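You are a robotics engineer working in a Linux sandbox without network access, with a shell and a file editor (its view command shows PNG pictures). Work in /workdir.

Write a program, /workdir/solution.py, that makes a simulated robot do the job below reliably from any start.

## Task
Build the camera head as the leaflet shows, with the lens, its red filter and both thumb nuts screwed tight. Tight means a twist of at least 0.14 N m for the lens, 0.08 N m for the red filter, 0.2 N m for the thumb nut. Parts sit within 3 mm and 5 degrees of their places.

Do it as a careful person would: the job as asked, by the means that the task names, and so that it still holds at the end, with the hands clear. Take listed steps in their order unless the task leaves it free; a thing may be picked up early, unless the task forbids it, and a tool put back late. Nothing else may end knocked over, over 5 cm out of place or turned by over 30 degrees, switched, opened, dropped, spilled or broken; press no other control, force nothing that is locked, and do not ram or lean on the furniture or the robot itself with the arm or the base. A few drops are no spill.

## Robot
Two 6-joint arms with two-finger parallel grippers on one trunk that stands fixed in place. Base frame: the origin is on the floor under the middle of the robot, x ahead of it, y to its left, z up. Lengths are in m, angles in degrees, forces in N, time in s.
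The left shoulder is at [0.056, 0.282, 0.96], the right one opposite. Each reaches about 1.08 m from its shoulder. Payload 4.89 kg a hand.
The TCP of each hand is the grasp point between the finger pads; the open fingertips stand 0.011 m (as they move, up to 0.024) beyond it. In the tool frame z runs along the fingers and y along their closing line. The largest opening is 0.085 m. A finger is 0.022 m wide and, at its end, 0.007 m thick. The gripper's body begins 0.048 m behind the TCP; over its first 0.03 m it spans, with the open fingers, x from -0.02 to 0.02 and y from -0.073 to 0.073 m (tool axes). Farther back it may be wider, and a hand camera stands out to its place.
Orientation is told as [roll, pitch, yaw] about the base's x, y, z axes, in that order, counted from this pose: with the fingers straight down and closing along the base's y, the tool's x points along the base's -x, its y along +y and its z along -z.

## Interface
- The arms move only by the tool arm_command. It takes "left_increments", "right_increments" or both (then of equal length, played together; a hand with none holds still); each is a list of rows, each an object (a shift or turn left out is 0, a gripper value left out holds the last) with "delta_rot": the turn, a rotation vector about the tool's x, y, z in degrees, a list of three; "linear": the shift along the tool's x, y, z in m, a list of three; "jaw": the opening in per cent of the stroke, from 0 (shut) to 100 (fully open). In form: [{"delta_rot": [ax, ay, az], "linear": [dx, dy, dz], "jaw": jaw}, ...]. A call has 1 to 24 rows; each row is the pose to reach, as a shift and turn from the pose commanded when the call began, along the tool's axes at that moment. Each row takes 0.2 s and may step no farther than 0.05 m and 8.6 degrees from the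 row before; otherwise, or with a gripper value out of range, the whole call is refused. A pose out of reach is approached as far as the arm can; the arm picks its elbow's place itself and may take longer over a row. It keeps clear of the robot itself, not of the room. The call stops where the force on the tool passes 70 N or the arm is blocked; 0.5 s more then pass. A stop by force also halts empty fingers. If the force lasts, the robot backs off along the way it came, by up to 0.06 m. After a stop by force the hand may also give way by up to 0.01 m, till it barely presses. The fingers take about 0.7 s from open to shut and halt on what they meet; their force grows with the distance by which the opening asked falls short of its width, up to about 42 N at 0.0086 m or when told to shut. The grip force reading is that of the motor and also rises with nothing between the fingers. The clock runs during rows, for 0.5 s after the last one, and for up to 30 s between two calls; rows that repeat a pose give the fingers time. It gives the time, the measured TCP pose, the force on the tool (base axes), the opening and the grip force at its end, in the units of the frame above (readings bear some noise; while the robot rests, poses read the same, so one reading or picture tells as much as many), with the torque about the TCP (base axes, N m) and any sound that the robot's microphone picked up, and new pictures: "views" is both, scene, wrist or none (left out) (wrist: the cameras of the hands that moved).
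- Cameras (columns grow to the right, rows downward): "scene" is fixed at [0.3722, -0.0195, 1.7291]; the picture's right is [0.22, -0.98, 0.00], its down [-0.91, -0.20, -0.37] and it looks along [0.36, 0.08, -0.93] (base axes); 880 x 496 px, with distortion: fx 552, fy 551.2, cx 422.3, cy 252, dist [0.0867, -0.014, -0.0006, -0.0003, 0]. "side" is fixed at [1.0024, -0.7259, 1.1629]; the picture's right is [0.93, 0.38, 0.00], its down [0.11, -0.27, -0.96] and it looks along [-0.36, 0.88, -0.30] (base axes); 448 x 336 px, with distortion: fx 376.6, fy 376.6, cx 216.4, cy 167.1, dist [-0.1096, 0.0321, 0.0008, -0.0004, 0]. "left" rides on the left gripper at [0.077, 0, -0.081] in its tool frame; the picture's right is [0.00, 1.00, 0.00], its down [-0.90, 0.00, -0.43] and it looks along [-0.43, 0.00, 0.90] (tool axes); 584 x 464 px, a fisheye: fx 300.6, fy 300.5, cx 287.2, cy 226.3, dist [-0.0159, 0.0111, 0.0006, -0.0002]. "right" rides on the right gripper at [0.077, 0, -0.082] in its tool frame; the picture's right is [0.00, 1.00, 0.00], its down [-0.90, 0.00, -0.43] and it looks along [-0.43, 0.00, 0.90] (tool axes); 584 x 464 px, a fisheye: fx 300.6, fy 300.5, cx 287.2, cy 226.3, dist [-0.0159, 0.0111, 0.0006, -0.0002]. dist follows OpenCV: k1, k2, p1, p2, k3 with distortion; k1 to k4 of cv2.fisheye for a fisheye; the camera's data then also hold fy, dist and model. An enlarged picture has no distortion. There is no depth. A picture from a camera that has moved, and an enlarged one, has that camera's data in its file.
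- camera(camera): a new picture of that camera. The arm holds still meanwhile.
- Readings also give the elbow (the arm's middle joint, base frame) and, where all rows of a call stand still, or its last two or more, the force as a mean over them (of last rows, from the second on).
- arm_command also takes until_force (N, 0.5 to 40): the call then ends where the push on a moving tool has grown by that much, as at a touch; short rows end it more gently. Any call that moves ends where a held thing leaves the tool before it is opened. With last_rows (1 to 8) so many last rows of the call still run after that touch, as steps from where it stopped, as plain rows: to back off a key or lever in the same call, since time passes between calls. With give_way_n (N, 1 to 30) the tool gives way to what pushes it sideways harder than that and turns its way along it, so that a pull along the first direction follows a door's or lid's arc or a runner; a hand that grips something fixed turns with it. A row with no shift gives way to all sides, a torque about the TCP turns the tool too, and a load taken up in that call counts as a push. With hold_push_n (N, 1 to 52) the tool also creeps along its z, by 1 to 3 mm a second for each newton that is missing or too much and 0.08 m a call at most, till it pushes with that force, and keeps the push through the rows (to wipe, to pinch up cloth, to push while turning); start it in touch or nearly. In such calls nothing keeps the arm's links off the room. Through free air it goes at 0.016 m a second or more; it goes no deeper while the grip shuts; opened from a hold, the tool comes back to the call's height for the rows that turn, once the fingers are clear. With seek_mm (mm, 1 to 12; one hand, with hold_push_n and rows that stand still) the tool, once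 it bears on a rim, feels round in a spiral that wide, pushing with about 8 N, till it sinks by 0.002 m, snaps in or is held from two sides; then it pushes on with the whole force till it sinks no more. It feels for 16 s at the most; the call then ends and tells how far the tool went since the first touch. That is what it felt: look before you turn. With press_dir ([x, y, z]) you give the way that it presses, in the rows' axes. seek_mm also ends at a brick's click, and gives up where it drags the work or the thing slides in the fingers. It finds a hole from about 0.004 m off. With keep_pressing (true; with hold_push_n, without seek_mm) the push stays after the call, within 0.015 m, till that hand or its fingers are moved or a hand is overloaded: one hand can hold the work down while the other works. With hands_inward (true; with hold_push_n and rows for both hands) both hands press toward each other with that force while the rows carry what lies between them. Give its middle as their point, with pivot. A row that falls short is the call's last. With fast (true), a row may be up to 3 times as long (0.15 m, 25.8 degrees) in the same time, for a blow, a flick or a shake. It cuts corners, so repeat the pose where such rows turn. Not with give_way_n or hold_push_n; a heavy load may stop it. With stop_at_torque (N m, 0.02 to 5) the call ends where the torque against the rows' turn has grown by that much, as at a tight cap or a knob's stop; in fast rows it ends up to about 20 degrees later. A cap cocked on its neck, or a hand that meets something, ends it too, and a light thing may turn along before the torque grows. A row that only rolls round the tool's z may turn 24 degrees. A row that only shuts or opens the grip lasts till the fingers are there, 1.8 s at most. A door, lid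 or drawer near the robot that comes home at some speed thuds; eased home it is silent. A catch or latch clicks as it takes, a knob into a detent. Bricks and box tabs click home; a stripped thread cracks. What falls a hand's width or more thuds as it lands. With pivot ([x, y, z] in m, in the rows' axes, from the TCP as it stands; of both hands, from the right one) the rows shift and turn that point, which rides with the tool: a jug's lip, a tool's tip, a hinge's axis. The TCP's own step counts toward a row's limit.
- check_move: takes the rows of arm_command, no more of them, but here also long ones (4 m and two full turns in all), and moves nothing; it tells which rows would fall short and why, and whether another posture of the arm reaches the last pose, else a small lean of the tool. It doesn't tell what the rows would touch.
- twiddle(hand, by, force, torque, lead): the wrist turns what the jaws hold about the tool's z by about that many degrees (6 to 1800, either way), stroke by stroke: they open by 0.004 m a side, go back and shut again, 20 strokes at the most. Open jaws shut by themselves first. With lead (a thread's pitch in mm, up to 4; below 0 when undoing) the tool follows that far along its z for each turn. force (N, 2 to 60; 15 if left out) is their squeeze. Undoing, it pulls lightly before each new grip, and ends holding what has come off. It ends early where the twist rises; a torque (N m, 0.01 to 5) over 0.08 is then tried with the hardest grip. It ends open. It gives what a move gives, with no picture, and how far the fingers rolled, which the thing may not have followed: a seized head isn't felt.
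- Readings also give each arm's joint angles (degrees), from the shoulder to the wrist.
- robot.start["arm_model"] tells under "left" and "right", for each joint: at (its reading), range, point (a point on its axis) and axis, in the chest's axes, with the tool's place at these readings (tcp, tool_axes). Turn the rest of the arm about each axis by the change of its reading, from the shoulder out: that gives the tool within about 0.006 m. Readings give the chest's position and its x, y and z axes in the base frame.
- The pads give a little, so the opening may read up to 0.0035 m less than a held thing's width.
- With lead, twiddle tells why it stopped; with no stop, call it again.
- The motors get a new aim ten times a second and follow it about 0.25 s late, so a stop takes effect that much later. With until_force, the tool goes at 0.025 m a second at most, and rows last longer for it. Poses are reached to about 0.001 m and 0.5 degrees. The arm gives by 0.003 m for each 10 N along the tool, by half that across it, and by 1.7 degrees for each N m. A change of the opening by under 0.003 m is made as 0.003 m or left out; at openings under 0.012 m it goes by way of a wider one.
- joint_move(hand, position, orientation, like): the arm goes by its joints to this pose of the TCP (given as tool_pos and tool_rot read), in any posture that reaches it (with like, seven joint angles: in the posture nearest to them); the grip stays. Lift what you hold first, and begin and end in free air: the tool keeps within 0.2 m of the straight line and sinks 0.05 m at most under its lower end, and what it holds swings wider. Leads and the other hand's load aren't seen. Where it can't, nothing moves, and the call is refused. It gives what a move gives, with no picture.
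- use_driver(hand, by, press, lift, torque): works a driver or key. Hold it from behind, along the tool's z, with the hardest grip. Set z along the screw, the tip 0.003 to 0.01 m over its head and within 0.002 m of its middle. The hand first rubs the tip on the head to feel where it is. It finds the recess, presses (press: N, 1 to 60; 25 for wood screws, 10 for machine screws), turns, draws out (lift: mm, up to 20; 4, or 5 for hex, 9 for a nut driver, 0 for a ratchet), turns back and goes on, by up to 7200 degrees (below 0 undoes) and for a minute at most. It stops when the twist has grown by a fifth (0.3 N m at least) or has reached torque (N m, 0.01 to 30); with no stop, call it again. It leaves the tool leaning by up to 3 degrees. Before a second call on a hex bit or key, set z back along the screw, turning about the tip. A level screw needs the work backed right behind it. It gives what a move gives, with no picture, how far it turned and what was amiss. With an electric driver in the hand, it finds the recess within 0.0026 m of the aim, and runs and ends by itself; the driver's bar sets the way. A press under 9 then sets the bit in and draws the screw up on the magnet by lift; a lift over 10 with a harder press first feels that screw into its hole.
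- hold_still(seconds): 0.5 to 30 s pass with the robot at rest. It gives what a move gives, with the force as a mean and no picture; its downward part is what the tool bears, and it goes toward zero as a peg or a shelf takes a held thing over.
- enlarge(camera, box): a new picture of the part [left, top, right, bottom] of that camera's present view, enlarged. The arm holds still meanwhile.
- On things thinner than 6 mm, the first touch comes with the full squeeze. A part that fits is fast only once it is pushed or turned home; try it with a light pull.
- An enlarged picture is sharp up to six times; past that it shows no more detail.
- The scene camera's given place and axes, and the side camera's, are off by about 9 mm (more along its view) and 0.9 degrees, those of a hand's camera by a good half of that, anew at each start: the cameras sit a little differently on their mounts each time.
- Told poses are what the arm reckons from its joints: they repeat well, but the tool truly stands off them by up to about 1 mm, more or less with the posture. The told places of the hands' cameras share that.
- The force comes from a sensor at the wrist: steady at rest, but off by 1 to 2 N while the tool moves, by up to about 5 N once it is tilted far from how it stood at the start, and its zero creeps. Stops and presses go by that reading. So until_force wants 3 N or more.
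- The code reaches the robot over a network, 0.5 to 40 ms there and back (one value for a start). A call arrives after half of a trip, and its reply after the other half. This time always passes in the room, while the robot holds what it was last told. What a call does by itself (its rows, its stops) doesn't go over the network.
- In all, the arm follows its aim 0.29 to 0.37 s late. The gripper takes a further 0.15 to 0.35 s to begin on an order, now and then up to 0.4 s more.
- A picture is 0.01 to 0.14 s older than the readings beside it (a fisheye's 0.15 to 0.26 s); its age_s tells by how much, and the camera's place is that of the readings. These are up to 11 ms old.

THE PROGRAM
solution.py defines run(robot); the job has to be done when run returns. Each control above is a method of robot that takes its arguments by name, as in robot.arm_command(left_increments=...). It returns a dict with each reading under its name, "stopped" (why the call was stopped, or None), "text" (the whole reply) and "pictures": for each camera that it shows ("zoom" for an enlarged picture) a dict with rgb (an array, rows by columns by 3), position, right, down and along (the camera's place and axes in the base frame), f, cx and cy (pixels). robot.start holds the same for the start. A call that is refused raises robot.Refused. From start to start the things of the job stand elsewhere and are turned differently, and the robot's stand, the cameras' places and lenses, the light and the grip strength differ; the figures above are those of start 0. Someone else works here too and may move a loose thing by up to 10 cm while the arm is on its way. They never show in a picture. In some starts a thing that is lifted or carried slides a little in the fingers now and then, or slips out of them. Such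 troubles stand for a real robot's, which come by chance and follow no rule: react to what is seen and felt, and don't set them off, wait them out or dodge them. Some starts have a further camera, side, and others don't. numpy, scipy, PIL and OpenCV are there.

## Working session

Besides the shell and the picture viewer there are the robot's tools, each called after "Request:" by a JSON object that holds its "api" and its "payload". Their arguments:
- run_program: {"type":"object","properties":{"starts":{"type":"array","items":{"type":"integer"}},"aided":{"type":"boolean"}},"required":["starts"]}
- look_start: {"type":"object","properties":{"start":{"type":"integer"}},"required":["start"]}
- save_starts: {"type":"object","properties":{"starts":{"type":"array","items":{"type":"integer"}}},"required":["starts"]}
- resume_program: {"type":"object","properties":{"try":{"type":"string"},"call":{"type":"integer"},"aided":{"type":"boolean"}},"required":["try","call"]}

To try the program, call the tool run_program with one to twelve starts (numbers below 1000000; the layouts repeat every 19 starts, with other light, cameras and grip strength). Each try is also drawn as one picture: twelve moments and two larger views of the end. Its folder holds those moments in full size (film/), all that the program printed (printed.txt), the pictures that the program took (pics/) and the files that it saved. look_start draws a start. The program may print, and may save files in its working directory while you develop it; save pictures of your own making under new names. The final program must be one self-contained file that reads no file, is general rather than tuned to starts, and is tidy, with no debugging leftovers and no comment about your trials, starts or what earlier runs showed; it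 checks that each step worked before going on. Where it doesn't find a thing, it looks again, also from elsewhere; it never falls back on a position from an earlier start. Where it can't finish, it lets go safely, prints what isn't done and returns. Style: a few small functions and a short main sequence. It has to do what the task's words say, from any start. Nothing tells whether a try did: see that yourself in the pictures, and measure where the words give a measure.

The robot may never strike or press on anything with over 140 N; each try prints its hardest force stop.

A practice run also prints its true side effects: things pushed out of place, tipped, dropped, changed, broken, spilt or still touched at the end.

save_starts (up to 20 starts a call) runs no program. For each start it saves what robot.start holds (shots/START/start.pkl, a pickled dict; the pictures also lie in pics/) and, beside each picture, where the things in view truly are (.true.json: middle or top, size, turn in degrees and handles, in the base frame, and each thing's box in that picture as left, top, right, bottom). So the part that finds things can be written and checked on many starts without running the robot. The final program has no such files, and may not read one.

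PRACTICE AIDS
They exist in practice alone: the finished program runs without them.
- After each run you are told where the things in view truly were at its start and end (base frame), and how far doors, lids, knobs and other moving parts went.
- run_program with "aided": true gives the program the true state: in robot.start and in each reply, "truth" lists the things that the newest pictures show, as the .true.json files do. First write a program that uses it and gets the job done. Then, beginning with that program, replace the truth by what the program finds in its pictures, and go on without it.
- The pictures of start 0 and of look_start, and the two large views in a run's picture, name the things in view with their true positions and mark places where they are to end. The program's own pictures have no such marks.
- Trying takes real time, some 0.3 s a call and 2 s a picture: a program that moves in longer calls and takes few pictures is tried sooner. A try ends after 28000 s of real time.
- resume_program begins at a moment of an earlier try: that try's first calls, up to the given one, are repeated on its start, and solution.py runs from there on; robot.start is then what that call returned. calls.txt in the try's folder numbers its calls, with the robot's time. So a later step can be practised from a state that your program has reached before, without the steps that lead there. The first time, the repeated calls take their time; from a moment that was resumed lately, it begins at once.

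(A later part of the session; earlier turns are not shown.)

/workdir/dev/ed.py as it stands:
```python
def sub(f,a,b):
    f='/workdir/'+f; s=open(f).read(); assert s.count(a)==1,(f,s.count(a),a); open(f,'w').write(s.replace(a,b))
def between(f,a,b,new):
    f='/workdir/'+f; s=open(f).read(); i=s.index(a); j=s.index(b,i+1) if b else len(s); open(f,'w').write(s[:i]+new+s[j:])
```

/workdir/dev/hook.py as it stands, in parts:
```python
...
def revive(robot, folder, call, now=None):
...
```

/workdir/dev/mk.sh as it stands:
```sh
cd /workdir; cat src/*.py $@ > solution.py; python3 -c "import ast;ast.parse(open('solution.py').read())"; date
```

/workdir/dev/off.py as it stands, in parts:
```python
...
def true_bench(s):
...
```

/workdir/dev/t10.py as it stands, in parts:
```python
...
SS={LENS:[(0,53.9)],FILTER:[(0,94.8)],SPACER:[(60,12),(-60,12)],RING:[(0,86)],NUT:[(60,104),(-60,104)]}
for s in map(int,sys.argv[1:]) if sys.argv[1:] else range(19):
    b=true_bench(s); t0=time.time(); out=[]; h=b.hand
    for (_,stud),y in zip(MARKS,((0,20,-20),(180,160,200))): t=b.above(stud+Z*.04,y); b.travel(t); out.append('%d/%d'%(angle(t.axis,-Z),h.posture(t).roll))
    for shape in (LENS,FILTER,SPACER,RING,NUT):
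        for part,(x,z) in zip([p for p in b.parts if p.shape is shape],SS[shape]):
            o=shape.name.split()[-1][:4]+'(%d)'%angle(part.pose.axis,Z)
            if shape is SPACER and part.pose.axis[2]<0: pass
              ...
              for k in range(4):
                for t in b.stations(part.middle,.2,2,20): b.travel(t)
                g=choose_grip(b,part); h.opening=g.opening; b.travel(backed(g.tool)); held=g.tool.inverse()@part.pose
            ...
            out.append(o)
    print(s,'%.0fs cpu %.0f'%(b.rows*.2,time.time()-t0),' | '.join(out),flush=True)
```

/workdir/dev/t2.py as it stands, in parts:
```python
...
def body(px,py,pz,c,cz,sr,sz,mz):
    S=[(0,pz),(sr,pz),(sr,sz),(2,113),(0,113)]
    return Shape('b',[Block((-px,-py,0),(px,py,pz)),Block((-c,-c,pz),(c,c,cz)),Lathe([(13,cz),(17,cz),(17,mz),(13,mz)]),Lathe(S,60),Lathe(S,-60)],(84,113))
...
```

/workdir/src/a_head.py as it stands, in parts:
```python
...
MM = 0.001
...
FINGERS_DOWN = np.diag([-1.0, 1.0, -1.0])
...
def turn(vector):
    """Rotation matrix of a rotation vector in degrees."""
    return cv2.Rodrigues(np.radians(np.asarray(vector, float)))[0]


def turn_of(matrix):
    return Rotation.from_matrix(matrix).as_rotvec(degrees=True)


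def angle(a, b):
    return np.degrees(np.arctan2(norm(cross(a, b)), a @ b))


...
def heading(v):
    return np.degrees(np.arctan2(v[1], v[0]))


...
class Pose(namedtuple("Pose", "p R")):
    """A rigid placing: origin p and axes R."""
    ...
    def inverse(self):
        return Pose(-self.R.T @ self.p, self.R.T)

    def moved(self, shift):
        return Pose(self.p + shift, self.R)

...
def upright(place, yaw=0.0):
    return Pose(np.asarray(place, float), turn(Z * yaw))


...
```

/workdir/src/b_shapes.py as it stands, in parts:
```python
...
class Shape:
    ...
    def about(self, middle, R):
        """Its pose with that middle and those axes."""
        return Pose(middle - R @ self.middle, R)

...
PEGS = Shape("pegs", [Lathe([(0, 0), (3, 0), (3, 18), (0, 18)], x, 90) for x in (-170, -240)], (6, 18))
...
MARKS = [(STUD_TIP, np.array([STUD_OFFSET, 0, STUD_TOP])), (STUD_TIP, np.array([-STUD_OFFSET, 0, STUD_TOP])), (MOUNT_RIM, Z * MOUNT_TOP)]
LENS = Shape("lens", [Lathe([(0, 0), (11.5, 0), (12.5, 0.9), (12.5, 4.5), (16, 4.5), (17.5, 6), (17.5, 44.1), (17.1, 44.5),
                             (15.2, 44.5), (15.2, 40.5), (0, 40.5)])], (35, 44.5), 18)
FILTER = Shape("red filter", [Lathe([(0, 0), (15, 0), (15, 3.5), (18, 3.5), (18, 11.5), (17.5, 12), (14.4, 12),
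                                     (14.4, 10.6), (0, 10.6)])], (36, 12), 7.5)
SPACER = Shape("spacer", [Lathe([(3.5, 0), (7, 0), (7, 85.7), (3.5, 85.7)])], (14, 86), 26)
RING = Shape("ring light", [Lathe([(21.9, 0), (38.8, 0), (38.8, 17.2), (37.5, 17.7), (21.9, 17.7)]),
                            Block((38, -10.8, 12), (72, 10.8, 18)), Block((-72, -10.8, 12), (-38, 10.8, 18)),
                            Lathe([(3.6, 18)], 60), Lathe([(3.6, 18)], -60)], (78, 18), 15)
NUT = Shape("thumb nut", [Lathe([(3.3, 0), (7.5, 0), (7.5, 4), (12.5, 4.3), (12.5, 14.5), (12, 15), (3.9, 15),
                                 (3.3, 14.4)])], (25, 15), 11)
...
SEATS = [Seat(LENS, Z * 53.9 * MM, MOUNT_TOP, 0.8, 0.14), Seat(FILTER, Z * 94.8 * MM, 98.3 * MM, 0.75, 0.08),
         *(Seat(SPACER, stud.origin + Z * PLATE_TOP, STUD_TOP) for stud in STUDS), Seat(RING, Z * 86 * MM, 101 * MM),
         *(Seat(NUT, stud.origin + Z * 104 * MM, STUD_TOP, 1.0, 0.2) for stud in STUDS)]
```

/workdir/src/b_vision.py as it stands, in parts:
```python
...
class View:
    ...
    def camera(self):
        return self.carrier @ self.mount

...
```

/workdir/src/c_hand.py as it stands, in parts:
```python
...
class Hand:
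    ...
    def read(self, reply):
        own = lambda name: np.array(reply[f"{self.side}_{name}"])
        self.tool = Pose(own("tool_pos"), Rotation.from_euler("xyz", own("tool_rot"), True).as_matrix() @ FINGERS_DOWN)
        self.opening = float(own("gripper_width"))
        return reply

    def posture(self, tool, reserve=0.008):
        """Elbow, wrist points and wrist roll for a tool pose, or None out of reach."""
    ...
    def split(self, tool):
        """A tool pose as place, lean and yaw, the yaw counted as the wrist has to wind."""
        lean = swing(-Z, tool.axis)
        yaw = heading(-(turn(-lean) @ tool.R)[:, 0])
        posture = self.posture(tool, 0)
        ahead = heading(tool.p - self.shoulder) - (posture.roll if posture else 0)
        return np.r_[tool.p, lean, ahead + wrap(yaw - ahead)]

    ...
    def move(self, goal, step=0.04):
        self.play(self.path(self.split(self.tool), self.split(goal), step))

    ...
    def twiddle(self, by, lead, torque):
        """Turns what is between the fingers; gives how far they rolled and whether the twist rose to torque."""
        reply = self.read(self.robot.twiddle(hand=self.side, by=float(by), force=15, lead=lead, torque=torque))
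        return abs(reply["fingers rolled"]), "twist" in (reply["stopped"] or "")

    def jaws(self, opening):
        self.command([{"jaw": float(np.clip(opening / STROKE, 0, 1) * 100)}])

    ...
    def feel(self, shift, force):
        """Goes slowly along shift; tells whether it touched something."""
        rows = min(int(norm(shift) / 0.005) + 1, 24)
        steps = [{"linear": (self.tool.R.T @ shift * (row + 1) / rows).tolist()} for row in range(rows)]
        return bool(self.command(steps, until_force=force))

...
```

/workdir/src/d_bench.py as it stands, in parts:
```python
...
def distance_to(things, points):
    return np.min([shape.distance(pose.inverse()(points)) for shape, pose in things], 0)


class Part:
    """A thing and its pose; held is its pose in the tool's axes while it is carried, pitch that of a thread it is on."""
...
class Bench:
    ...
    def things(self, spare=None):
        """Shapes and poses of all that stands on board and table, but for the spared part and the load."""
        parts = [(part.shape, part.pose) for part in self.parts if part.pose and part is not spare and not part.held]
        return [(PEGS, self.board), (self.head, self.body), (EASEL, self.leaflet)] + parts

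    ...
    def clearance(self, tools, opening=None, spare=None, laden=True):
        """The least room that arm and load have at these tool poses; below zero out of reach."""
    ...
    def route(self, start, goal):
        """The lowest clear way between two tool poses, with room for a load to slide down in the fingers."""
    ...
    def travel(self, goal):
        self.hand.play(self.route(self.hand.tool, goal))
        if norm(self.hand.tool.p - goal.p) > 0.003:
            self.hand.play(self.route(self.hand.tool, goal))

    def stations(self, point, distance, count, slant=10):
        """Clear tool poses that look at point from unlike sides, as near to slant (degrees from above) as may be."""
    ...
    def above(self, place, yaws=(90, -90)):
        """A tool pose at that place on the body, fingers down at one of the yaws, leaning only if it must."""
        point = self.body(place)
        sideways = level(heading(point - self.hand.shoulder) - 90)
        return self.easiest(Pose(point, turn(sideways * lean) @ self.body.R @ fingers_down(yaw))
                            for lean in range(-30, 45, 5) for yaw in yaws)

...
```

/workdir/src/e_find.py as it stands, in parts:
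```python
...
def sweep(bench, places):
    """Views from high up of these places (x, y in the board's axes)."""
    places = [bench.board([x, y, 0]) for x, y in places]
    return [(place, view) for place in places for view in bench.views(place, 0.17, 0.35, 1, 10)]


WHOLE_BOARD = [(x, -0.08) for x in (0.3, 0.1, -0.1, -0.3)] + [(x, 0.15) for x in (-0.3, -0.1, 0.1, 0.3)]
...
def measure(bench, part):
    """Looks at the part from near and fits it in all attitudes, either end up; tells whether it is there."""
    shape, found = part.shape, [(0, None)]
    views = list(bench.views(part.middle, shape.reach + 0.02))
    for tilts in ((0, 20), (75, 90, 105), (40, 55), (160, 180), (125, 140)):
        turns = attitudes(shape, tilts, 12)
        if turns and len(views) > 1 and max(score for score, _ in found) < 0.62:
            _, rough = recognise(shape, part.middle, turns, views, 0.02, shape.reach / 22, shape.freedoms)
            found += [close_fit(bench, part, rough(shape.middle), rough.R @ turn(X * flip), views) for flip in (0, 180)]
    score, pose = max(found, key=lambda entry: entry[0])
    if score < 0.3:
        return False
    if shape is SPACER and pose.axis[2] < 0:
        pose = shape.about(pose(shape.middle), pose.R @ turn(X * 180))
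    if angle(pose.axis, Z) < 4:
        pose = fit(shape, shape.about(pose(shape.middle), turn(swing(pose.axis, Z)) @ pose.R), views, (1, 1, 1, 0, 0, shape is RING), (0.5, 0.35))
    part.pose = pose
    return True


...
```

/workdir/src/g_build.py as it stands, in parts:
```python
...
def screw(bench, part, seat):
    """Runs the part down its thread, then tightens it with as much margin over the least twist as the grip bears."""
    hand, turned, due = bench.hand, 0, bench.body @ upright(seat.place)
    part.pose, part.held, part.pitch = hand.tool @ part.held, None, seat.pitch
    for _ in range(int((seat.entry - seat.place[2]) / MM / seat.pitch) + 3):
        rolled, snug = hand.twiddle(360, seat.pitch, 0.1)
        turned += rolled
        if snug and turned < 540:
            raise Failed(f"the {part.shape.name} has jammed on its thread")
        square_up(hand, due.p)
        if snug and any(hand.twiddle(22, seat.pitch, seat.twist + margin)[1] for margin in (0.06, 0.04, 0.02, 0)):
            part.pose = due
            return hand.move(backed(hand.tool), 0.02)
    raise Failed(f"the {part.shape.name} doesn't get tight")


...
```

```bash
cd /workdir && cat > dev/exp14.py <<'EOF'

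def run(robot):
    b, done = revive(robot, '027_start85', 64, 69)
    hand = b.hand; part = b.parts[-1]
    goal = Pose(np.array([503.6, 357., 806.9]) * MM, Rotation.from_euler('xyz', [13.0, -37.3, -41.3], True).as_matrix() @ FINGERS_DOWN)
    poses = b.route(hand.tool, goal); print(len(poses), b.clearance(poses))
    for i in range(0, len(poses), 2):
        back = hand.tool.inverse()
        rows = [{"linear": (back @ p).p.tolist(), "delta_rot": turn_of((back @ p).R).tolist()} for p in poses[i:i + 2]]
        r = robot.arm_command(right_increments=rows + rows[-1:], views='scene'); hand.read(r)
        print(i, r['clock'], hand.tool.p * 1000, r['right_tool_rot'], 'clear %.0f' % (b.clearance([hand.tool]) * 1000), r['right_wrist_force'], r.get('heard'), [(t['centre'], t['tilt'], t['yaw']) for t in r.get('truth', []) if t['name'] == 'lens'])
EOF
bash dev/mk.sh dev/hook.py dev/exp14.py; grep -n "twiddle\|== ins" runs/027_start72/log.txt | sed -n '/call 3[67]/,$p' | cut -c1-260 | head -16
```

```text
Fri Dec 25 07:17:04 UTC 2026
600:== inserted at call 360 cpu 91
601:#361 t888.7 twiddle<screw<install {'by': 360.0, 'force': 15, 'lead': 1.0, 'torque': 0.1} p[690.  -48.3 887.7] r[-0.2, -1.0, -133.7] F[-0.2, -0.2, 0.0] M[0.03, -0.06, 0.02] w38.0 g0  {'fingers rolled': 360.0, 'strokes': 3}
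603:#363 t919.4 twiddle<screw<install {'by': 360.0, 'force': 15, 'lead': 1.0, 'torque': 0.1} p[689.3 -49.5 887. ] r[-0.2, 0.0, -133.6] F[-0.2, 0.5, 0.1] M[-0.07, -0.05, 0.02] w38.0 g0  {'fingers rolled': 360.0, 'strokes': 3}
606:#366 t951.5 twiddle<screw<install {'by': 360.0, 'force': 15, 'lead': 1.0, 'torque': 0.1} p[689.1 -49.7 886. ] r[0.0, 0.1, -133.8] F[0.7, 0.0, 0.3] M[0.0, 0.09, 0.03] w38.0 g0  {'fingers rolled': 360.0, 'strokes': 3}
608:#368 t982.4 twiddle<screw<install {'by': 360.0, 'force': 15, 'lead': 1.0, 'torque': 0.1} p[688.9 -50.  885.6] r[0.1, 0.1, -133.7] F[-0.4, 0.5, 0.7] M[-0.05, -0.08, 0.03] w38.0 g0  {'fingers rolled': 360.0, 'strokes': 3}
613:#373 t1018.1 twiddle<screw<install {'by': 360.0, 'force': 15, 'lead': 1.0, 'torque': 0.1} p[688.8 -50.1 885.3] r[0.2, 0.3, -133.7] F[0.2, 0.0, 0.6] M[0.0, 0.03, 0.01] w38.0 g0  {'fingers rolled': 360.0, 'strokes': 3}
618:#378 t1053.7 twiddle<screw<install {'by': 360.0, 'force': 15, 'lead': 1.0, 'torque': 0.1} p[689.2 -50.2 884.5] r[0.0, -0.6, -133.4] F[-0.1, 0.6, 0.5] M[-0.07, -0.03, 0.01] w37.6 g0  {'fingers rolled': 360.0, 'strokes': 3}
624:#384 t1083.2 twiddle<screw<install {'by': 360.0, 'force': 15, 'lead': 1.0, 'torque': 0.1} p[690.  -49.5 884.6] r[0.2, -0.5, 34.7] F[0.1, 0.3, 0.2] M[-0.04, -0.01, 0.02] w37.6 g0 the twist at the wrist rose to the torque asked for {'fingers rolled': 9.0, 's
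626:#386 t1091.9 twiddle<screw<install {'by': 22.0, 'force': 15, 'lead': 1.0, 'torque': 0.26} p[690.1 -50.  884.7] r[-0.1, 0.2, 12.9] F[-0.3, -0.1, 0.2] M[0.01, -0.06, 0.03] w36.8 g0  {'fingers rolled': 22.0, 'strokes': 1}
627:#387 t1098.7 twiddle<screw<install {'by': 22.0, 'force': 15, 'lead': 1.0, 'torque': 0.24000000000000002} p[690.4 -50.2 884.5] r[0.0, 0.1, -9.0] F[-0.1, -0.3, 0.5] M[0.05, -0.05, 0.02] w37.6 g0  {'fingers rolled': 22.0, 'strokes': 1}
628:#388 t1111.4 twiddle<screw<install {'by': 22.0, 'force': 15, 'lead': 1.0, 'torque': 0.22} p[690.2 -50.4 884.6] r[0.0, 0.2, -15.3] F[0.6, 0.1, 1.3] M[-0.01, 0.06, 0.02] w37.6 g0 the twist at the wrist rose to the torque asked for {'fingers rolled': 0.0, 'st
640:== installed thumb nut at call 393 cpu 95
685:== inserted at call 420 cpu 100
686:#421 t1195.3 twiddle<screw<install {'by': 360.0, 'force': 15, 'lead': 1.0, 'torque': 0.1} p[603.1  33.3 887.1] r[-0.2, 0.5, 45.5] F[0.0, 0.8, -0.1] M[-0.11, -0.02, 0.02] w38.0 g0  {'fingers rolled': 360.0, 'strokes': 4}
691:#426 t1231.6 twiddle<screw<install {'by': 360.0, 'force': 15, 'lead': 1.0, 'torque': 0.1} p[602.9  33.1 885.9] r[0.5, 0.0, 45.5] F[0.0, 0.4, -0.2] M[-0.05, -0.01, 0.02] w38.0 g0  {'fingers rolled': 360.0, 'strokes': 4}
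696:#431 t1267.3 twiddle<screw<install {'by': 360.0, 'force': 15, 'lead': 1.0, 'torque': 0.1} p[602.8  33.9 885. ] r[-0.5, 0.2, 45.6] F[0.3, -0.1, 0.2] M[0.01, 0.02, 0.03] w37.6 g0  {'fingers rolled': 360.0, 'strokes': 4}
```

Request:
{"api": "resume_program", "payload": {"try": "027_start85", "call": 69, "aided": true}}

```text
start 85: the program ran to its end; ended at 145 s after 15 calls; force stops 0; side effects: head lens on the floor; picture: runs/028_start85/film.png
truly, at the start (base frame, m): camera body middle [0.724, 0.052, 0.806], turned -47.0 degrees; ring light middle [0.913, -0.091, 0.759], turned 5.0 degrees; spacer middle [0.641, 0.207, 0.793], turned -47.0 degrees; spacer middle [0.594, 0.258, 0.793], turned -47.0 degrees; lens middle [0.552, 0.336, 0.764], turned 140.0 degrees; red filter middle [0.567, 0.084, 0.756], turned -47.0 degrees; thumb nut middle [0.515, -0.021, 0.757], turned 107.0 degrees; thumb nut middle [0.822, -0.279, 0.757], turned 36.0 degrees; leaflet middle [0.835, 0.29, 0.873], turned -45.0 degrees; camera kit board middle [0.691, 0.021, 0.754], turned -47.0 degrees
truly, at the end (base frame, m): camera body middle [0.724, 0.052, 0.806], turned -47.0 degrees; ring light middle [0.913, -0.091, 0.759], turned 5.0 degrees; spacer middle [0.641, 0.207, 0.793], turned -47.0 degrees; spacer middle [0.594, 0.258, 0.793], turned -47.0 degrees; lens middle [0.29, 0.259, 0.018], turned 129.0 degrees; red filter middle [0.567, 0.084, 0.756], turned -47.0 degrees; thumb nut middle [0.515, -0.021, 0.757], turned 107.0 degrees; thumb nut middle [0.822, -0.279, 0.757], turned 36.0 degrees; leaflet middle [0.835, 0.29, 0.873], turned -45.0 degrees; camera kit board middle [0.691, 0.021, 0.754], turned -47.0 degrees
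27 0.0048016834135493625
0 129.1 [548.1 337.4 881.2] [0.8, -17.5, 96.8] clear 72 [0.7, 0.2, 0.4] None [([0.552, 0.336, 0.764], 108, 140.0)]
2 130.3 [545.1 337.8 875. ] [0.5, -14.7, 85.6] clear 65 [0.4, -0.3, 0.1] None [([0.552, 0.336, 0.764], 108, 140.0)]
4 131.6 [541.1 340.5 869.1] [-0.9, -12.8, 75.2] clear 60 [0.1, -0.4, 0.9] None [([0.552, 0.336, 0.764], 108, 140.0)]
6 132.8 [537.5 342.1 863. ] [-1.9, -11.9, 63.9] clear 55 [-0.2, -0.1, 1.2] None [([0.464, 0.428, 0.735], 111, 147.0)]
8 134.0 [534.  343.7 857.1] [-3.9, -12.2, 53.6] clear 50 [-0.4, -0.4, 0.8] thud [([0.29, 0.259, 0.018], 90, 129.0)]
10 135.2 [530.4 345.1 851.1] [-6.0, -12.9, 42.8] clear 48 [-0.4, -0.6, 0.8] None [([0.29, 0.259, 0.018], 90, 129.0)]
12 136.4 [526.7 346.8 844.2] [-7.0, -15.2, 32.2] clear 44 [0.1, -1.2, 1.5] None [([0.29, 0.259, 0.018], 90, 129.0)]
14 137.7 [522.7 348.4 838.8] [-7.5, -18.5, 21.7] clear 42 [-0.4, -1.2, 1.6] None [([0.29, 0.259, 0.018], 90, 129.0)]
16 138.9 [518.8 349.9 832.7] [-7.0, -22.5, 10.8] clear 40 [-0.8, -1.4, 1.5] None [([0.29, 0.259, 0.018], 90, 129.0)]
18 140.1 [516.1 352.  826.5] [-5.3, -26.2, -0.3] clear 37 [-0.5, -1.5, 2.0] None [([0.29, 0.259, 0.018], 90, 129.0)]
20 141.3 [512.1 352.6 821.5] [-1.4, -30.8, -11.9] clear 35 [-0.7, -1.2, 2.1] None [([0.29, 0.259, 0.018], 90, 129.0)]
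22 142.5 [507.8 355.2 814. ] [3.3, -34.0, -24.0] clear 25 [-0.9, -1.4, 2.3] None [([0.29, 0.259, 0.018], 90, 129.0)]
24 143.8 [504.2 357.  808.1] [10.9, -36.8, -38.0] clear 8 [-1.0, -2.0, 2.8] None [([0.29, 0.259, 0.018], 90, 129.0)]
26 144.8 [504.5 356.7 807.4] [13.4, -37.4, -41.3] clear 4 [-0.9, -1.5, 2.5] None [([0.29, 0.259, 0.018], 90, 129.0)]
```

```bash
cd /workdir && grep -B14 -A3 "grip on the lens" runs/027_start85/log.txt | cut -c1-200; cat > dev/exp15.py <<'EOF'

def run(robot):
    b, done = revive(robot, '027_start72', 360, 388)
    hand = b.hand
    def tr():
        r = robot.camera(camera='right'); return [(t['name'][:5], t['centre'], t['yaw']) for t in r.get('truth', []) if t['name'] in ('thumb nut', 'camera body') and t['centre'][2] > .8]
    def mz(n=6): return np.mean([robot.hold_still(seconds=0.5)['right_moment'][2] for _ in range(n)])
    print('zero', mz(), tr())
    hand.jaws(0); print('shut', mz(), hand.opening)
    for k in range(10):
        r = robot.arm_command(right_increments=[{'delta_rot': [0, 0, 2]}]); print(k, r['right_moment'][2], r['right_tool_rot'][2], r['right_gripper_force'], end=' | ')
    print('\nheld', mz(), tr())
    for k in range(4):
        r = robot.arm_command(right_increments=[{'delta_rot': [0, 0, 5]}, {'delta_rot': [0, 0, 10]}]); print(k, r['right_moment'][2], r['right_tool_rot'][2], end=' | ')
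    print('\nheld', mz(), tr())
    for k in range(20):
        r = robot.arm_command(right_increments=[{'delta_rot': [0, 0, -2]}]); print(k, r['right_moment'][2], r['right_tool_rot'][2], end=' | ')
    print('\nheld', mz(), tr())
EOF
bash dev/mk.sh dev/hook.py dev/exp15.py
```

```text
#463 view 218 views<measure<locate
#464 t1017.9 travel<views<measure  p[706.8  67.4 892.4] r[0.1, -10.0, 89.9] F[0.2, -0.4, 0.3] M[0.06, 0.04, -0.01] w85.3 g0  
#465 view 219 views<measure<locate
      agree lens 0.44
      agree lens 0.29
      agree lens 0.35
      agree lens 0.44
      agree lens 0.39
      agree lens 0.34
      agree lens 0.30
      agree lens 0.41
      agree lens 0.29
      agree lens 0.40
   measure lens True [721.89  49.48 787.62] tilt 4.3 []
   !! Failed ('no clear grip on the lens',) ['choose_grip', 'fetch', 'install']
== recover at call 465 cpu 282
#466 t1035.1 rest<recover<recover {'seconds': 1} p[706.8  67.4 892.4] r[0.1, -10.0, 89.9] F[0.1, -0.5, 0.4] M[0.07, 0.01, -0.01] w85.3 g0  
#467 t1035.9 jaws<recover<recover  p[706.8  67.4 892.4] r[0.1, -10.0, 89.9] F[-0.1, -0.4, 0.6] M[0.05, 0.0, -0.01] w85.3 g0  
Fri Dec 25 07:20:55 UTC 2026
```

Request:
{"api": "resume_program", "payload": {"try": "027_start72", "call": 388, "aided": true}}

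```text
start 72: the program ran to its end; ended at 1176 s after 70 calls; force stops 0; side effects: head nut1 is still touched; picture: runs/029_start72/film.png
truly, at the start (base frame, m): camera body middle [0.645, -0.008, 0.806], turned -42.0 degrees; ring light middle [0.887, -0.1, 0.759], turned 148.0 degrees; spacer middle [0.55, 0.139, 0.793], turned -42.0 degrees; spacer middle [0.498, 0.186, 0.793], turned -42.0 degrees; lens middle [0.519, -0.153, 0.768], turned 119.0 degrees; red filter middle [0.576, 0.092, 0.756], turned -6.0 degrees; thumb nut middle [0.464, -0.114, 0.757], turned 78.0 degrees; thumb nut middle [0.775, -0.322, 0.757], turned -146.0 degrees; camera kit board middle [0.615, -0.042, 0.754], turned -42.0 degrees; leaflet middle [0.951, 0.139, 0.873], turned -48.0 degrees
truly, at the end (base frame, m): camera body middle [0.646, -0.009, 0.806], turned -44.0 degrees; ring light middle [0.646, -0.009, 0.845], turned 137.0 degrees; spacer middle [0.689, -0.05, 0.805], turned -33.0 degrees; spacer middle [0.603, 0.033, 0.805], turned -36.0 degrees; lens middle [0.646, -0.009, 0.826], turned 142.0 degrees; red filter middle [0.646, -0.009, 0.851], turned -19.0 degrees; thumb nut middle [0.464, -0.114, 0.757], turned 78.0 degrees; thumb nut middle [0.69, -0.05, 0.861], turned -83.0 degrees; camera kit board middle [0.615, -0.042, 0.754], turned -42.0 degrees; leaflet middle [0.951, 0.139, 0.873], turned -48.0 degrees
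zero 0.018333333333333333 [('camer', [0.646, -0.009, 0.806], -44.0), ('thumb', [0.689, -0.05, 0.861], -118.0)]
shut 0.06666666666666667 0.0244
0 0.24 -16.8 19.3 | 1 0.24 -18.8 20.0 | 2 0.19 -20.8 20.0 | 3 0.18 -22.6 20.1 | 4 0.2 -24.9 20.4 | 5 0.16 -26.7 20.0 | 6 0.15 -28.9 20.0 | 7 0.15 -30.8 19.6 | 8 0.14 -33.0 19.8 | 9 0.12 -34.8 20.5 | 
held 0.06666666666666667 [('camer', [0.646, -0.009, 0.806], -44.0), ('thumb', [0.689, -0.05, 0.861], -119.0)]
0 0.16 -44.8 | 1 0.19 -55.0 | 2 0.12 -64.9 | 3 0.15 -75.0 | 
held 0.08666666666666667 [('camer', [0.646, -0.008, 0.807], -44.0), ('thumb', [0.69, -0.05, 0.861], -120.0)]
0 -0.12 -73.5 | 1 -0.16 -71.7 | 2 -0.19 -69.3 | 3 -0.14 -67.5 | 4 -0.13 -65.7 | 5 -0.11 -63.2 | 6 -0.12 -61.3 | 7 -0.09 -59.5 | 8 -0.06 -57.5 | 9 -0.07 -55.3 | 10 -0.04 -53.3 | 11 -0.03 -51.4 | 12 -0.04 -49.4 | 13 -0.03 -47.4 | 14 -0.05 -45.3 | 15 -0.02 -43.2 | 16 -0.03 -41.2 | 17 -0.01 -39.2 | 18 -0.02 -37.2 | 19 -0.03 -35.2 | 
held -0.0016666666666666668 [('camer', [0.646, -0.009, 0.806], -44.0), ('thumb', [0.69, -0.05, 0.861], -83.0)]
```

```bash
cd /workdir && cat > dev/exp15.py <<'EOF'

def run(robot):
    b, done = revive(robot, '027_start72', 360, 388)
    hand = b.hand
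    def tr():
        r = robot.camera(camera='right'); return [(t['name'][:5], t['centre'], t['yaw']) for t in r.get('truth', []) if t['name'] in ('thumb nut', 'camera body') and t['centre'][2] > .8]
    def mz(n=6): return round(np.mean([robot.hold_still(seconds=0.5)['right_moment'][2] for _ in range(n)]), 3)
    print('zero', mz(), tr())
    for k in range(6):
        print(hand.twiddle(8, 1.0, 0.24), tr())
    hand.move(hand.tool.moved(Z * 0.02)); hand.jaws(0.010)
    p = b.body(SEATS[5].place); 
    print(hand.feel(-Z * 0.03, 5), hand.tool.p, hand.opening)
    for push in (30, 50):
        for k in range(5):
            r = hand.read(robot.arm_command(right_increments=[{}] * 4 * (k == 0) + [{'delta_rot': [0, 0, 2]}, {'delta_rot': [0, 0, 4]}], hold_push_n=push, keep_pressing=True))
            print(push, r['right_moment'], r['right_wrist_force'], r['right_tool_pos'], r['right_tool_rot'], r['right_gripper_width'], r['stopped'])
        print(tr())
    robot.camera(camera='scene')
    hand.move(hand.tool.moved(Z * 0.02)); print(tr())
EOF
bash dev/mk.sh dev/hook.py dev/exp15.py
```

```text
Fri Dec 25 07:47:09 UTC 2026
```

Request:
{"api": "resume_program", "payload": {"try": "027_start72", "call": 388, "aided": true}}

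```text
start 72: the program ran to its end; ended at 1179 s after 38 calls; force stops 0; side effects: head nut1 is still touched; picture: runs/030_start72/film.png
truly, at the start (base frame, m): camera body middle [0.645, -0.008, 0.806], turned -42.0 degrees; ring light middle [0.887, -0.1, 0.759], turned 148.0 degrees; spacer middle [0.55, 0.139, 0.793], turned -42.0 degrees; spacer middle [0.498, 0.186, 0.793], turned -42.0 degrees; lens middle [0.519, -0.153, 0.768], turned 119.0 degrees; red filter middle [0.576, 0.092, 0.756], turned -6.0 degrees; thumb nut middle [0.464, -0.114, 0.757], turned 78.0 degrees; thumb nut middle [0.775, -0.322, 0.757], turned -146.0 degrees; camera kit board middle [0.615, -0.042, 0.754], turned -42.0 degrees; leaflet middle [0.951, 0.139, 0.873], turned -48.0 degrees
truly, at the end (base frame, m): camera body middle [0.646, -0.008, 0.807], turned -44.0 degrees; ring light middle [0.647, -0.008, 0.845], turned 136.0 degrees; spacer middle [0.689, -0.05, 0.805], turned -34.0 degrees; spacer middle [0.603, 0.034, 0.805], turned -36.0 degrees; lens middle [0.646, -0.008, 0.826], turned 141.0 degrees; red filter middle [0.647, -0.008, 0.851], turned -20.0 degrees; thumb nut middle [0.464, -0.114, 0.757], turned 78.0 degrees; thumb nut middle [0.69, -0.05, 0.861], turned -119.0 degrees; camera kit board middle [0.615, -0.042, 0.754], turned -42.0 degrees; leaflet middle [0.951, 0.139, 0.873], turned -48.0 degrees
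zero 0.018 [('camer', [0.646, -0.009, 0.806], -44.0), ('thumb', [0.689, -0.05, 0.861], -118.0)]
(8.0, False) [('camer', [0.646, -0.009, 0.806], -44.0), ('thumb', [0.689, -0.05, 0.861], -118.0)]
(8.0, False) [('camer', [0.646, -0.009, 0.806], -44.0), ('thumb', [0.689, -0.05, 0.861], -118.0)]
(8.0, False) [('camer', [0.646, -0.009, 0.806], -44.0), ('thumb', [0.689, -0.05, 0.861], -118.0)]
(8.0, False) [('camer', [0.646, -0.009, 0.806], -44.0), ('thumb', [0.689, -0.05, 0.861], -119.0)]
(8.0, False) [('camer', [0.646, -0.009, 0.806], -44.0), ('thumb', [0.689, -0.05, 0.861], -119.0)]
(8.0, False) [('camer', [0.646, -0.009, 0.806], -44.0), ('thumb', [0.689, -0.05, 0.861], -119.0)]
True [ 0.69 -0.05  0.89] 0.0096
30 [-0.15, 0.25, 0.16] [-2.9, -3.3, 29.2] [0.6904, -0.0506, 0.8933] [0.2, -0.1, -72.9] 0.0108 None
30 [-0.17, 0.31, 0.26] [-3.1, -3.1, 30.5] [0.6911, -0.0508, 0.8933] [0.1, 0.0, -76.5] 0.0108 None
30 [-0.07, 0.32, 0.25] [-2.9, -5.1, 30.4] [0.6914, -0.0512, 0.8932] [0.2, 0.0, -80.7] 0.0108 None
30 [-0.18, 0.22, 0.25] [-1.7, -4.1, 30.4] [0.6917, -0.0514, 0.8932] [0.2, 0.0, -84.7] 0.0104 None
30 [-0.25, 0.2, 0.04] [-1.6, -4.7, 29.8] [0.6915, -0.052, 0.8931] [0.2, 0.0, -88.7] 0.01 None
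[('camer', [0.646, -0.008, 0.806], -44.0), ('thumb', [0.689, -0.05, 0.861], -119.0)]
50 [-0.2, 0.59, 0.38] [-4.1, -9.8, 49.1] [0.6919, -0.0524, 0.8931] [0.2, 0.1, -92.6] 0.0108 None
50 [-0.19, 0.6, 0.41] [-4.3, -9.6, 49.4] [0.6919, -0.0527, 0.8935] [0.2, 0.0, -96.3] 0.0104 None
50 [-0.1, 0.6, 0.4] [-4.7, -9.9, 50.3] [0.6917, -0.0531, 0.8935] [0.1, 0.1, -100.5] 0.0104 None
50 [-0.26, 0.28, 0.38] [-6.1, -12.3, 51.2] [0.6917, -0.0535, 0.8933] [0.0, 0.0, -104.5] 0.0104 None
50 [-0.22, 0.5, 0.46] [-7.6, -11.8, 50.4] [0.6913, -0.0537, 0.8932] [0.2, 0.1, -108.6] 0.0108 None
[('camer', [0.646, -0.008, 0.806], -44.0), ('thumb', [0.69, -0.05, 0.861], -119.0)]
[('camer', [0.646, -0.008, 0.807], -44.0), ('thumb', [0.69, -0.05, 0.861], -119.0)]
```

```bash
cd /workdir && python3 - <<'EOF'
exec(open('dev/ed.py').read())
sub('src/g_build.py','for margin in (0.06, 0.04, 0.02, 0))','for margin in np.linspace(0.06, 0, 7))')
sub('src/c_hand.py','by=float(by), force=15, lead=lead, torque=torque)','by=by, force=15, lead=lead, torque=float(torque))')
sub('src/e_find.py','if score < 0.3:','if score < 0.37:')
EOF
python3 - <<'EOF'
exec(open('/workdir/dev/off.py').read())
for s in range(19):
    b=true_bench(s); inv=b.board.inverse()
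    print(s,'board',(b.board.p[:2]*1000).round(),round(heading(b.board.R[:,0])),'leaf',(inv(b.leaflet(Y*0.0965))[:2]*1000).round(),round(heading((inv@b.leaflet).R[:,0])),' '.join('%s(%d,%d|%d)'%(p.shape.name.split()[-1][:3],*(inv(p.middle)[:2]*1000),angle(p.pose.axis,Z)) for p in b.parts if p.shape is not SPACER))
EOF
```

```text
0 board [712.  61.] -43 leaf [-20. 317.] 0 lig(180,149|0) len(29,-120|89) fil(-173,-132|0) nut(-49,-107|0) nut(188,11|0)
1 board [436. -33.] -91 leaf [-22. 344.] -5 lig(-12,172|11) len(-185,-8|89) fil(-211,-76|0) nut(116,84|0) nut(319,-67|49)
2 board [770. -84.] -43 leaf [-27. 331.] -15 lig(106,-107|0) len(-191,36|89) fil(-153,-109|0) nut(25,138|0) nut(269,111|0)
3 board [ 710. -147.] -45 leaf [  0. 297.] 0 lig(14,-129|0) len(120,54|89) fil(-124,165|32) nut(281,83|0) nut(177,-53|0)
4 board [691.  -8.] -45 leaf [ 20. 353.] 2 lig(91,176|10) len(62,-142|89) fil(-103,153|0) nut(308,-108|0) nut(183,-149|0)
5 board [715. -59.] -53 leaf [-61. 318.] 14 lig(187,109|0) len(-112,103|89) fil(-175,47|0) nut(-123,12|0) nut(114,-38|0)
6 board [ 449. -382.] -89 leaf [  0. 347.] 0 lig(234,96|0) len(99,-114|89) fil(-320,60|25) nut(-86,-114|0) nut(298,-131|0)
7 board [687. -53.] -48 leaf [  0. 317.] 0 lig(197,95|0) len(-160,-100|89) fil(-55,147|0) nut(51,-148|0) nut(156,-72|0)
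8 board [628. -58.] -42 leaf [ 66. 321.] -5 lig(215,-4|0) len(-166,248|89) fil(-282,-77|0) nut(301,-103|0) nut(-29,-123|0)
9 board [691.  21.] -47 leaf [-98. 276.] 2 lig(233,85|0) len(-324,112|107) fil(-130,-47|0) nut(-89,-157|0) nut(308,-108|0)
10 board [618.  41.] -53 leaf [ 18. 348.] 6 lig(285,73|0) len(156,-67|89) fil(-128,-105|0) nut(118,152|0) nut(297,-68|0)
11 board [623. -59.] -43 leaf [134. 321.] -6 lig(300,-76|0) len(-42,157|89) fil(-125,67|0) nut(-59,-109|0) nut(101,-152|0)
12 board [679. -52.] -45 leaf [-86. 317.] 2 lig(291,-96|0) len(-144,-77|89) fil(13,-130|0) nut(139,-24|0) nut(143,-79|0)
13 board [609.  21.] -47 leaf [-63. 324.] 8 lig(141,-94|0) len(-163,-153|89) fil(-34,-115|0) nut(5,119|0) nut(24,-104|0)
14 board [738.  31.] -49 leaf [-119.  341.] -2 lig(195,166|13) len(-224,-31|89) fil(-142,-153|0) nut(139,-71|0) nut(62,-115|0)
15 board [615. -42.] -42 leaf [127. 346.] -6 lig(240,138|0) len(2,-146|89) fil(-118,73|0) nut(-64,-154|0) nut(306,-101|0)
16 board [711. -81.] -43 leaf [  0. 317.] 0 lig(283,102|0) len(19,-147|89) fil(-271,136|0) nut(129,-133|0) nut(154,94|0)
17 board [640. -20.] -48 leaf [ 27. 322.] 5 lig(181,119|0) len(-125,-17|89) fil(-305,86|0) nut(142,-128|0) nut(276,-40|0)
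18 board [747.  19.] -43 leaf [-35. 323.] -14 lig(237,-17|0) len(-129,-119|89) fil(-273,-105|0) nut(128,-141|0) nut(-65,-104|0)
```

```bash
cd /workdir && python3 - <<'EOF'
s=open('dev/t10.py').read()
s=s.replace("for s in map(int,sys.argv[1:]) if sys.argv[1:] else range(19):\n    b=true_bench(s);","""def random_bench(s):
    rng=np.random.default_rng(s); b=true_bench(s); u=rng.uniform
    b.board=upright(b.board.p+[u(-.04,.04),u(-.04,.04),0],heading(b.board.R[:,0])+u(-4,4)); b.body=b.board@upright((0,.045,0))
    b.leaflet=b.board@upright((u(-.13,.13),u(.28,.355),-.01),u(-15,15))@Pose(-Y*0.0965,turn(-X*30))
    b.parts=[Part(SPACER,b.board@upright(peg.origin)) for peg in PEGS.solids]
    for shape in (RING,LENS,FILTER,NUT,NUT):
        while True:
            c=b.board([u(-.305,.305),u(-.155,.155),0]); R=turn(Z*u(0,360))
            pose=shape.about(c+Z*.0175,R@turn(X*90)) if shape is LENS else Pose(c,R)
            if distance_to(b.things(),pose(shape.hull)).min()>.01: break
        b.parts.append(Part(shape,pose))
    return b
for s in range(int(sys.argv[1]),int(sys.argv[2])):
    b=random_bench(s); lay=' '.join('%s(%d,%d)'%(p.shape.name.split()[-1][:3],*(b.board.inverse()(p.middle)[:2]*1000)) for p in b.parts[2:]);""")
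s=s.replace("' | '.join(out),flush","' | '.join(out),lay,b.hand.side,b.board.p,flush")
s=s.replace("    for (_,stud),y in zip(MARKS,((0,20,-20),(180,160,200))): t=b.above(stud+Z*.04,y); b.travel(t); out.append('%d/%d'%(angle(t.axis,-Z),h.posture(t).roll))","""    try:
        for (_,stud),y in zip(MARKS,((0,20,-20),(180,160,200))): t=b.above(stud+Z*.04,y); b.travel(t); out.append('%d/%d'%(angle(t.axis,-Z),h.posture(t).roll))
        out.append('sweep%d'%len(sweep(b,WHOLE_BOARD)))
    except Failed as e: out.append('FAIL cal '+str(e))""")
s=s.replace("for t in b.stations(part.middle,.2,2,20): b.travel(t)","st=b.stations(part.middle,.2,2,20); o+='' if len(st)>1 else ' FAIL stations'\n                for t in st: b.travel(t)")
open('dev/t17.py','w').write(s)
EOF
(OMP_NUM_THREADS=1 timeout 560 python3 dev/t17.py 100 210 > /tmp/a.txt 2>&1 & OMP_NUM_THREADS=1 timeout 560 python3 dev/t17.py 210 320 > /tmp/b.txt 2>&1; wait); cat /tmp/a.txt /tmp/b.txt | wc -l; cat /tmp/a.txt /tmp/b.txt | grep -c FAIL; cat /tmp/a.txt /tmp/b.txt | grep -o "sweep[0-9]" | sort | uniq -c;  cat /tmp/a.txt /tmp/b.txt | grep FAIL | awk -F'|' '{o=$1; for(i=2;i<NF;i++) if($i~/FAIL/) o=o"|"$i; print o"|"$NF}' | cut -c1-330
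```

```text
220
21
    220 sweep8
109 168s cpu 3 0/49 | lens(90) FAIL no clear grip on the lens | spac(0) [lean10 t10 r-5 g14 a0]>(-2,-10)r-5 FAIL the camera body is out of reach | nut(0) r77 c10.2 lig(-212,1) len(304,149) fil(101,-90) nut(181,142) nut(235,-133) right [0.74 0.06 0.75]
128 215s cpu 4 0/50 | spac(0) [lean10 t10 r-4 g14 a0]>(7,-11)r0 FAIL the camera body is out of reach | nut(0) r87 c8.4 lig(256,106) len(-151,148) fil(-115,-147) nut(284,11) nut(-155,-38) right [0.75 0.03 0.75]
133 200s cpu 6 5/47 | spac(0) [lean9 t10 r2 g14 a0]>(-12,-11)r2 FAIL the camera body is out of reach | nut(0) FAIL the camera body is out of reach | nut(0) r34 c5.4 lig(196,115) len(-175,37) fil(-240,47) nut(146,-70) nut(-137,79) right [0.75 0.06 0.75]
135 175s cpu 3 0/32 | nut(0) FAIL no clear way for the arm | nut(0) r-60 c5.4 lig(249,1) len(-95,147) fil(-114,-85) nut(122,64) nut(85,-58) right [ 0.77 -0.1   0.75]
147 154s cpu 4 4/49 | lens(90) [lean50 t40 r-57 g14 a0]>(3,-11)r33 FAIL the camera body is out of reach | filt(0) [lean50 t50 r43 g14 a6]>(13,-7)r-1 FAIL the camera body is out of reach | spac(0) [lean9 t10 r4 g14 a0]>(25,-11)r5 FAIL the camera body is out of reach | spac(0) [lean10 t10 r-1 g14 a0]>(-18,-9)r6 FAIL the camera bod
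170 150s cpu 3 5/42 | lens(90) [lean20 t70 r-31 g14 a6]>(-14,-11)r119 FAIL the camera body is out of reach | filt(0) FAIL the camera body is out of reach | spac(0) [lean9 t10 r-2 g14 a0]>(17,-7)r-3 FAIL the camera body is out of reach | spac(0) [lean9 t10 r1 g14 a0]>(-16,-1)r5 FAIL the camera body is out of reach | ligh(0) FAIL 
204 185s cpu 3 0/50 | spac(0) [lean10 t10 r-4 g14 a0]>(17,-10)r-4 FAIL the camera body is out of reach | nut(0) r48 c5.4 lig(-269,-70) len(160,-22) fil(-177,10) nut(27,-103) nut(109,-6) right [0.74 0.06 0.75]
208 173s cpu 3 5/45 | lens(90) [lean40 t50 r-19 g14 a0]>(-2,-11)r29 FAIL the camera body is out of reach | filt(0) FAIL the camera body is out of reach | spac(0) [lean9 t10 r0 g14 a0]>(11,-10)r-3 FAIL the camera body is out of reach | spac(0) [lean10 t10 r-5 g14 a0]>(-14,-8)r0 FAIL the camera body is out of reach | ligh(0) FAIL 
211 157s cpu 3 0/38 | lens(90) FAIL no clear grip on the lens | nut(0) r-74 c5.4 lig(262,19) len(300,145) fil(-165,1) nut(44,-103) nut(-222,136) right [ 0.77 -0.09  0.75]
223 194s cpu 4 0/47 | spac(0) [lean9 t10 r2 g14 a0]>(-2,-10)r6 FAIL the camera body is out of reach | nut(0) [lean10 t9 r-2 g14 a0]>(7,-9)r0 r-74 c5.4 lig(169,-150) len(285,7) fil(-34,-134) nut(-273,-94) nut(-161,134) right [0.77 0.02 0.75]
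247 219s cpu 6 0/47 | spac(0) [lean9 t10 r2 g14 a0]>(-22,-10)r-3 FAIL the camera body is out of reach | nut(0) [lean9 t10 r6 g14 a0]>(-2,-7)r-3 FAIL the camera body is out of reach | nut(0) r34 c5.4 lig(197,105) len(-170,-14) fil(258,68) nut(29,-29) nut(32,-145) right [0.73 0.08 0.75]
249 174s cpu 6 5/35 | spac(0) FAIL the camera body is out of reach | nut(0) [lean10 t9 r15 g14 a0]>(-15,-7)r-4 FAIL the camera body is out of reach | nut(0) r12 c5.4 lig(-296,-48) len(175,17) fil(-172,1) nut(-34,-36) nut(-71,-110) right [ 0.81 -0.05  0.75]
268 180s cpu 3 0/33 | spac(0) FAIL the camera body is out of reach | nut(0) [lean29 t29 r-32 g14 a6]>(3,-8)r-6 r-20 c5.4 lig(34,-101) len(-254,-122) fil(163,-91) nut(259,4) nut(132,153) right [ 0.81 -0.08  0.75]
280 172s cpu 3 4/48 | lens(90) [lean40 t50 r-86 g14 a0]>(5,-11)r1 FAIL the camera body is out of reach | filt(0) FAIL the camera body is out of reach | spac(0) [lean10 t10 r3 g14 a0]>(-26,-10)r-3 FAIL the camera body is out of reach | spac(0) [lean10 t10 r-2 g14 a0]>(-26,-1)r-3 FAIL the camera body is out of reach | ligh(0) FAIL
287 182s cpu 3 0/40 | spac(0) FAIL the camera body is out of reach | nut(0) [lean10 t10 r-2 g14 a0]>(-4,-8)r0 r-21 c5.4 lig(202,66) len(-241,-152) fil(207,-30) nut(-75,-122) nut(135,80) right [ 0.8  -0.07  0.75]
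292 172s cpu 8 0/43 | nut(0) FAIL no clear way for the arm lig(131,34) len(-198,24) fil(110,-101) nut(-261,18) nut(25,119) right [ 0.71 -0.04  0.75]
294 146s cpu 4 0/47 | nut(0) [lean10 t10 r-76 g7 a0] FAIL no clear way for the arm | nut(0) FAIL no clear way for the arm lig(160,-51) len(-212,152) fil(-285,-27) nut(-32,117) nut(-80,-121) right [0.7  0.02 0.75]
299 208s cpu 9 0/52 | filt(0) FAIL no clear grip on the red filter | nut(0) r0 c5.4 lig(-268,-100) len(-297,145) fil(-23,126) nut(259,91) nut(75,-114) right [0.75 0.02 0.75]
304 191s cpu 3 0/49 | spac(0) [lean9 t10 r5 g14 a0]>(13,-10)r1 FAIL the camera body is out of reach | nut(0) r-12 c5.4 lig(-209,-152) len(-282,-72) fil(-95,-138) nut(-64,-84) nut(-158,54) right [0.72 0.09 0.75]
313 153s cpu 3 0/46 | ligh(0) [lean9 t10 r52 g7 a0] FAIL no clear way for the arm | nut(0) r-45 c13.6 lig(40,145) len(131,-63) fil(192,-23) nut(284,-79) nut(244,4) right [0.7  0.02 0.75]
318 187s cpu 6 5/47 | lens(90) [lean20 t110 r-62 g14 a0]>(-15,-10)r50 [lean40 t50 r31 g14 a0]>(-18,-3)r5 FAIL the camera body is out of reach | filt(0) FAIL the camera body is out of reach | spac(0) [lean9 t10 r2 g14 a0]>(17,-10)r-5 FAIL the camera body is out of reach | spac(0) [lean10 t10 r-3 g14 a0]>(-26,-11)r-3 FAIL the came
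```

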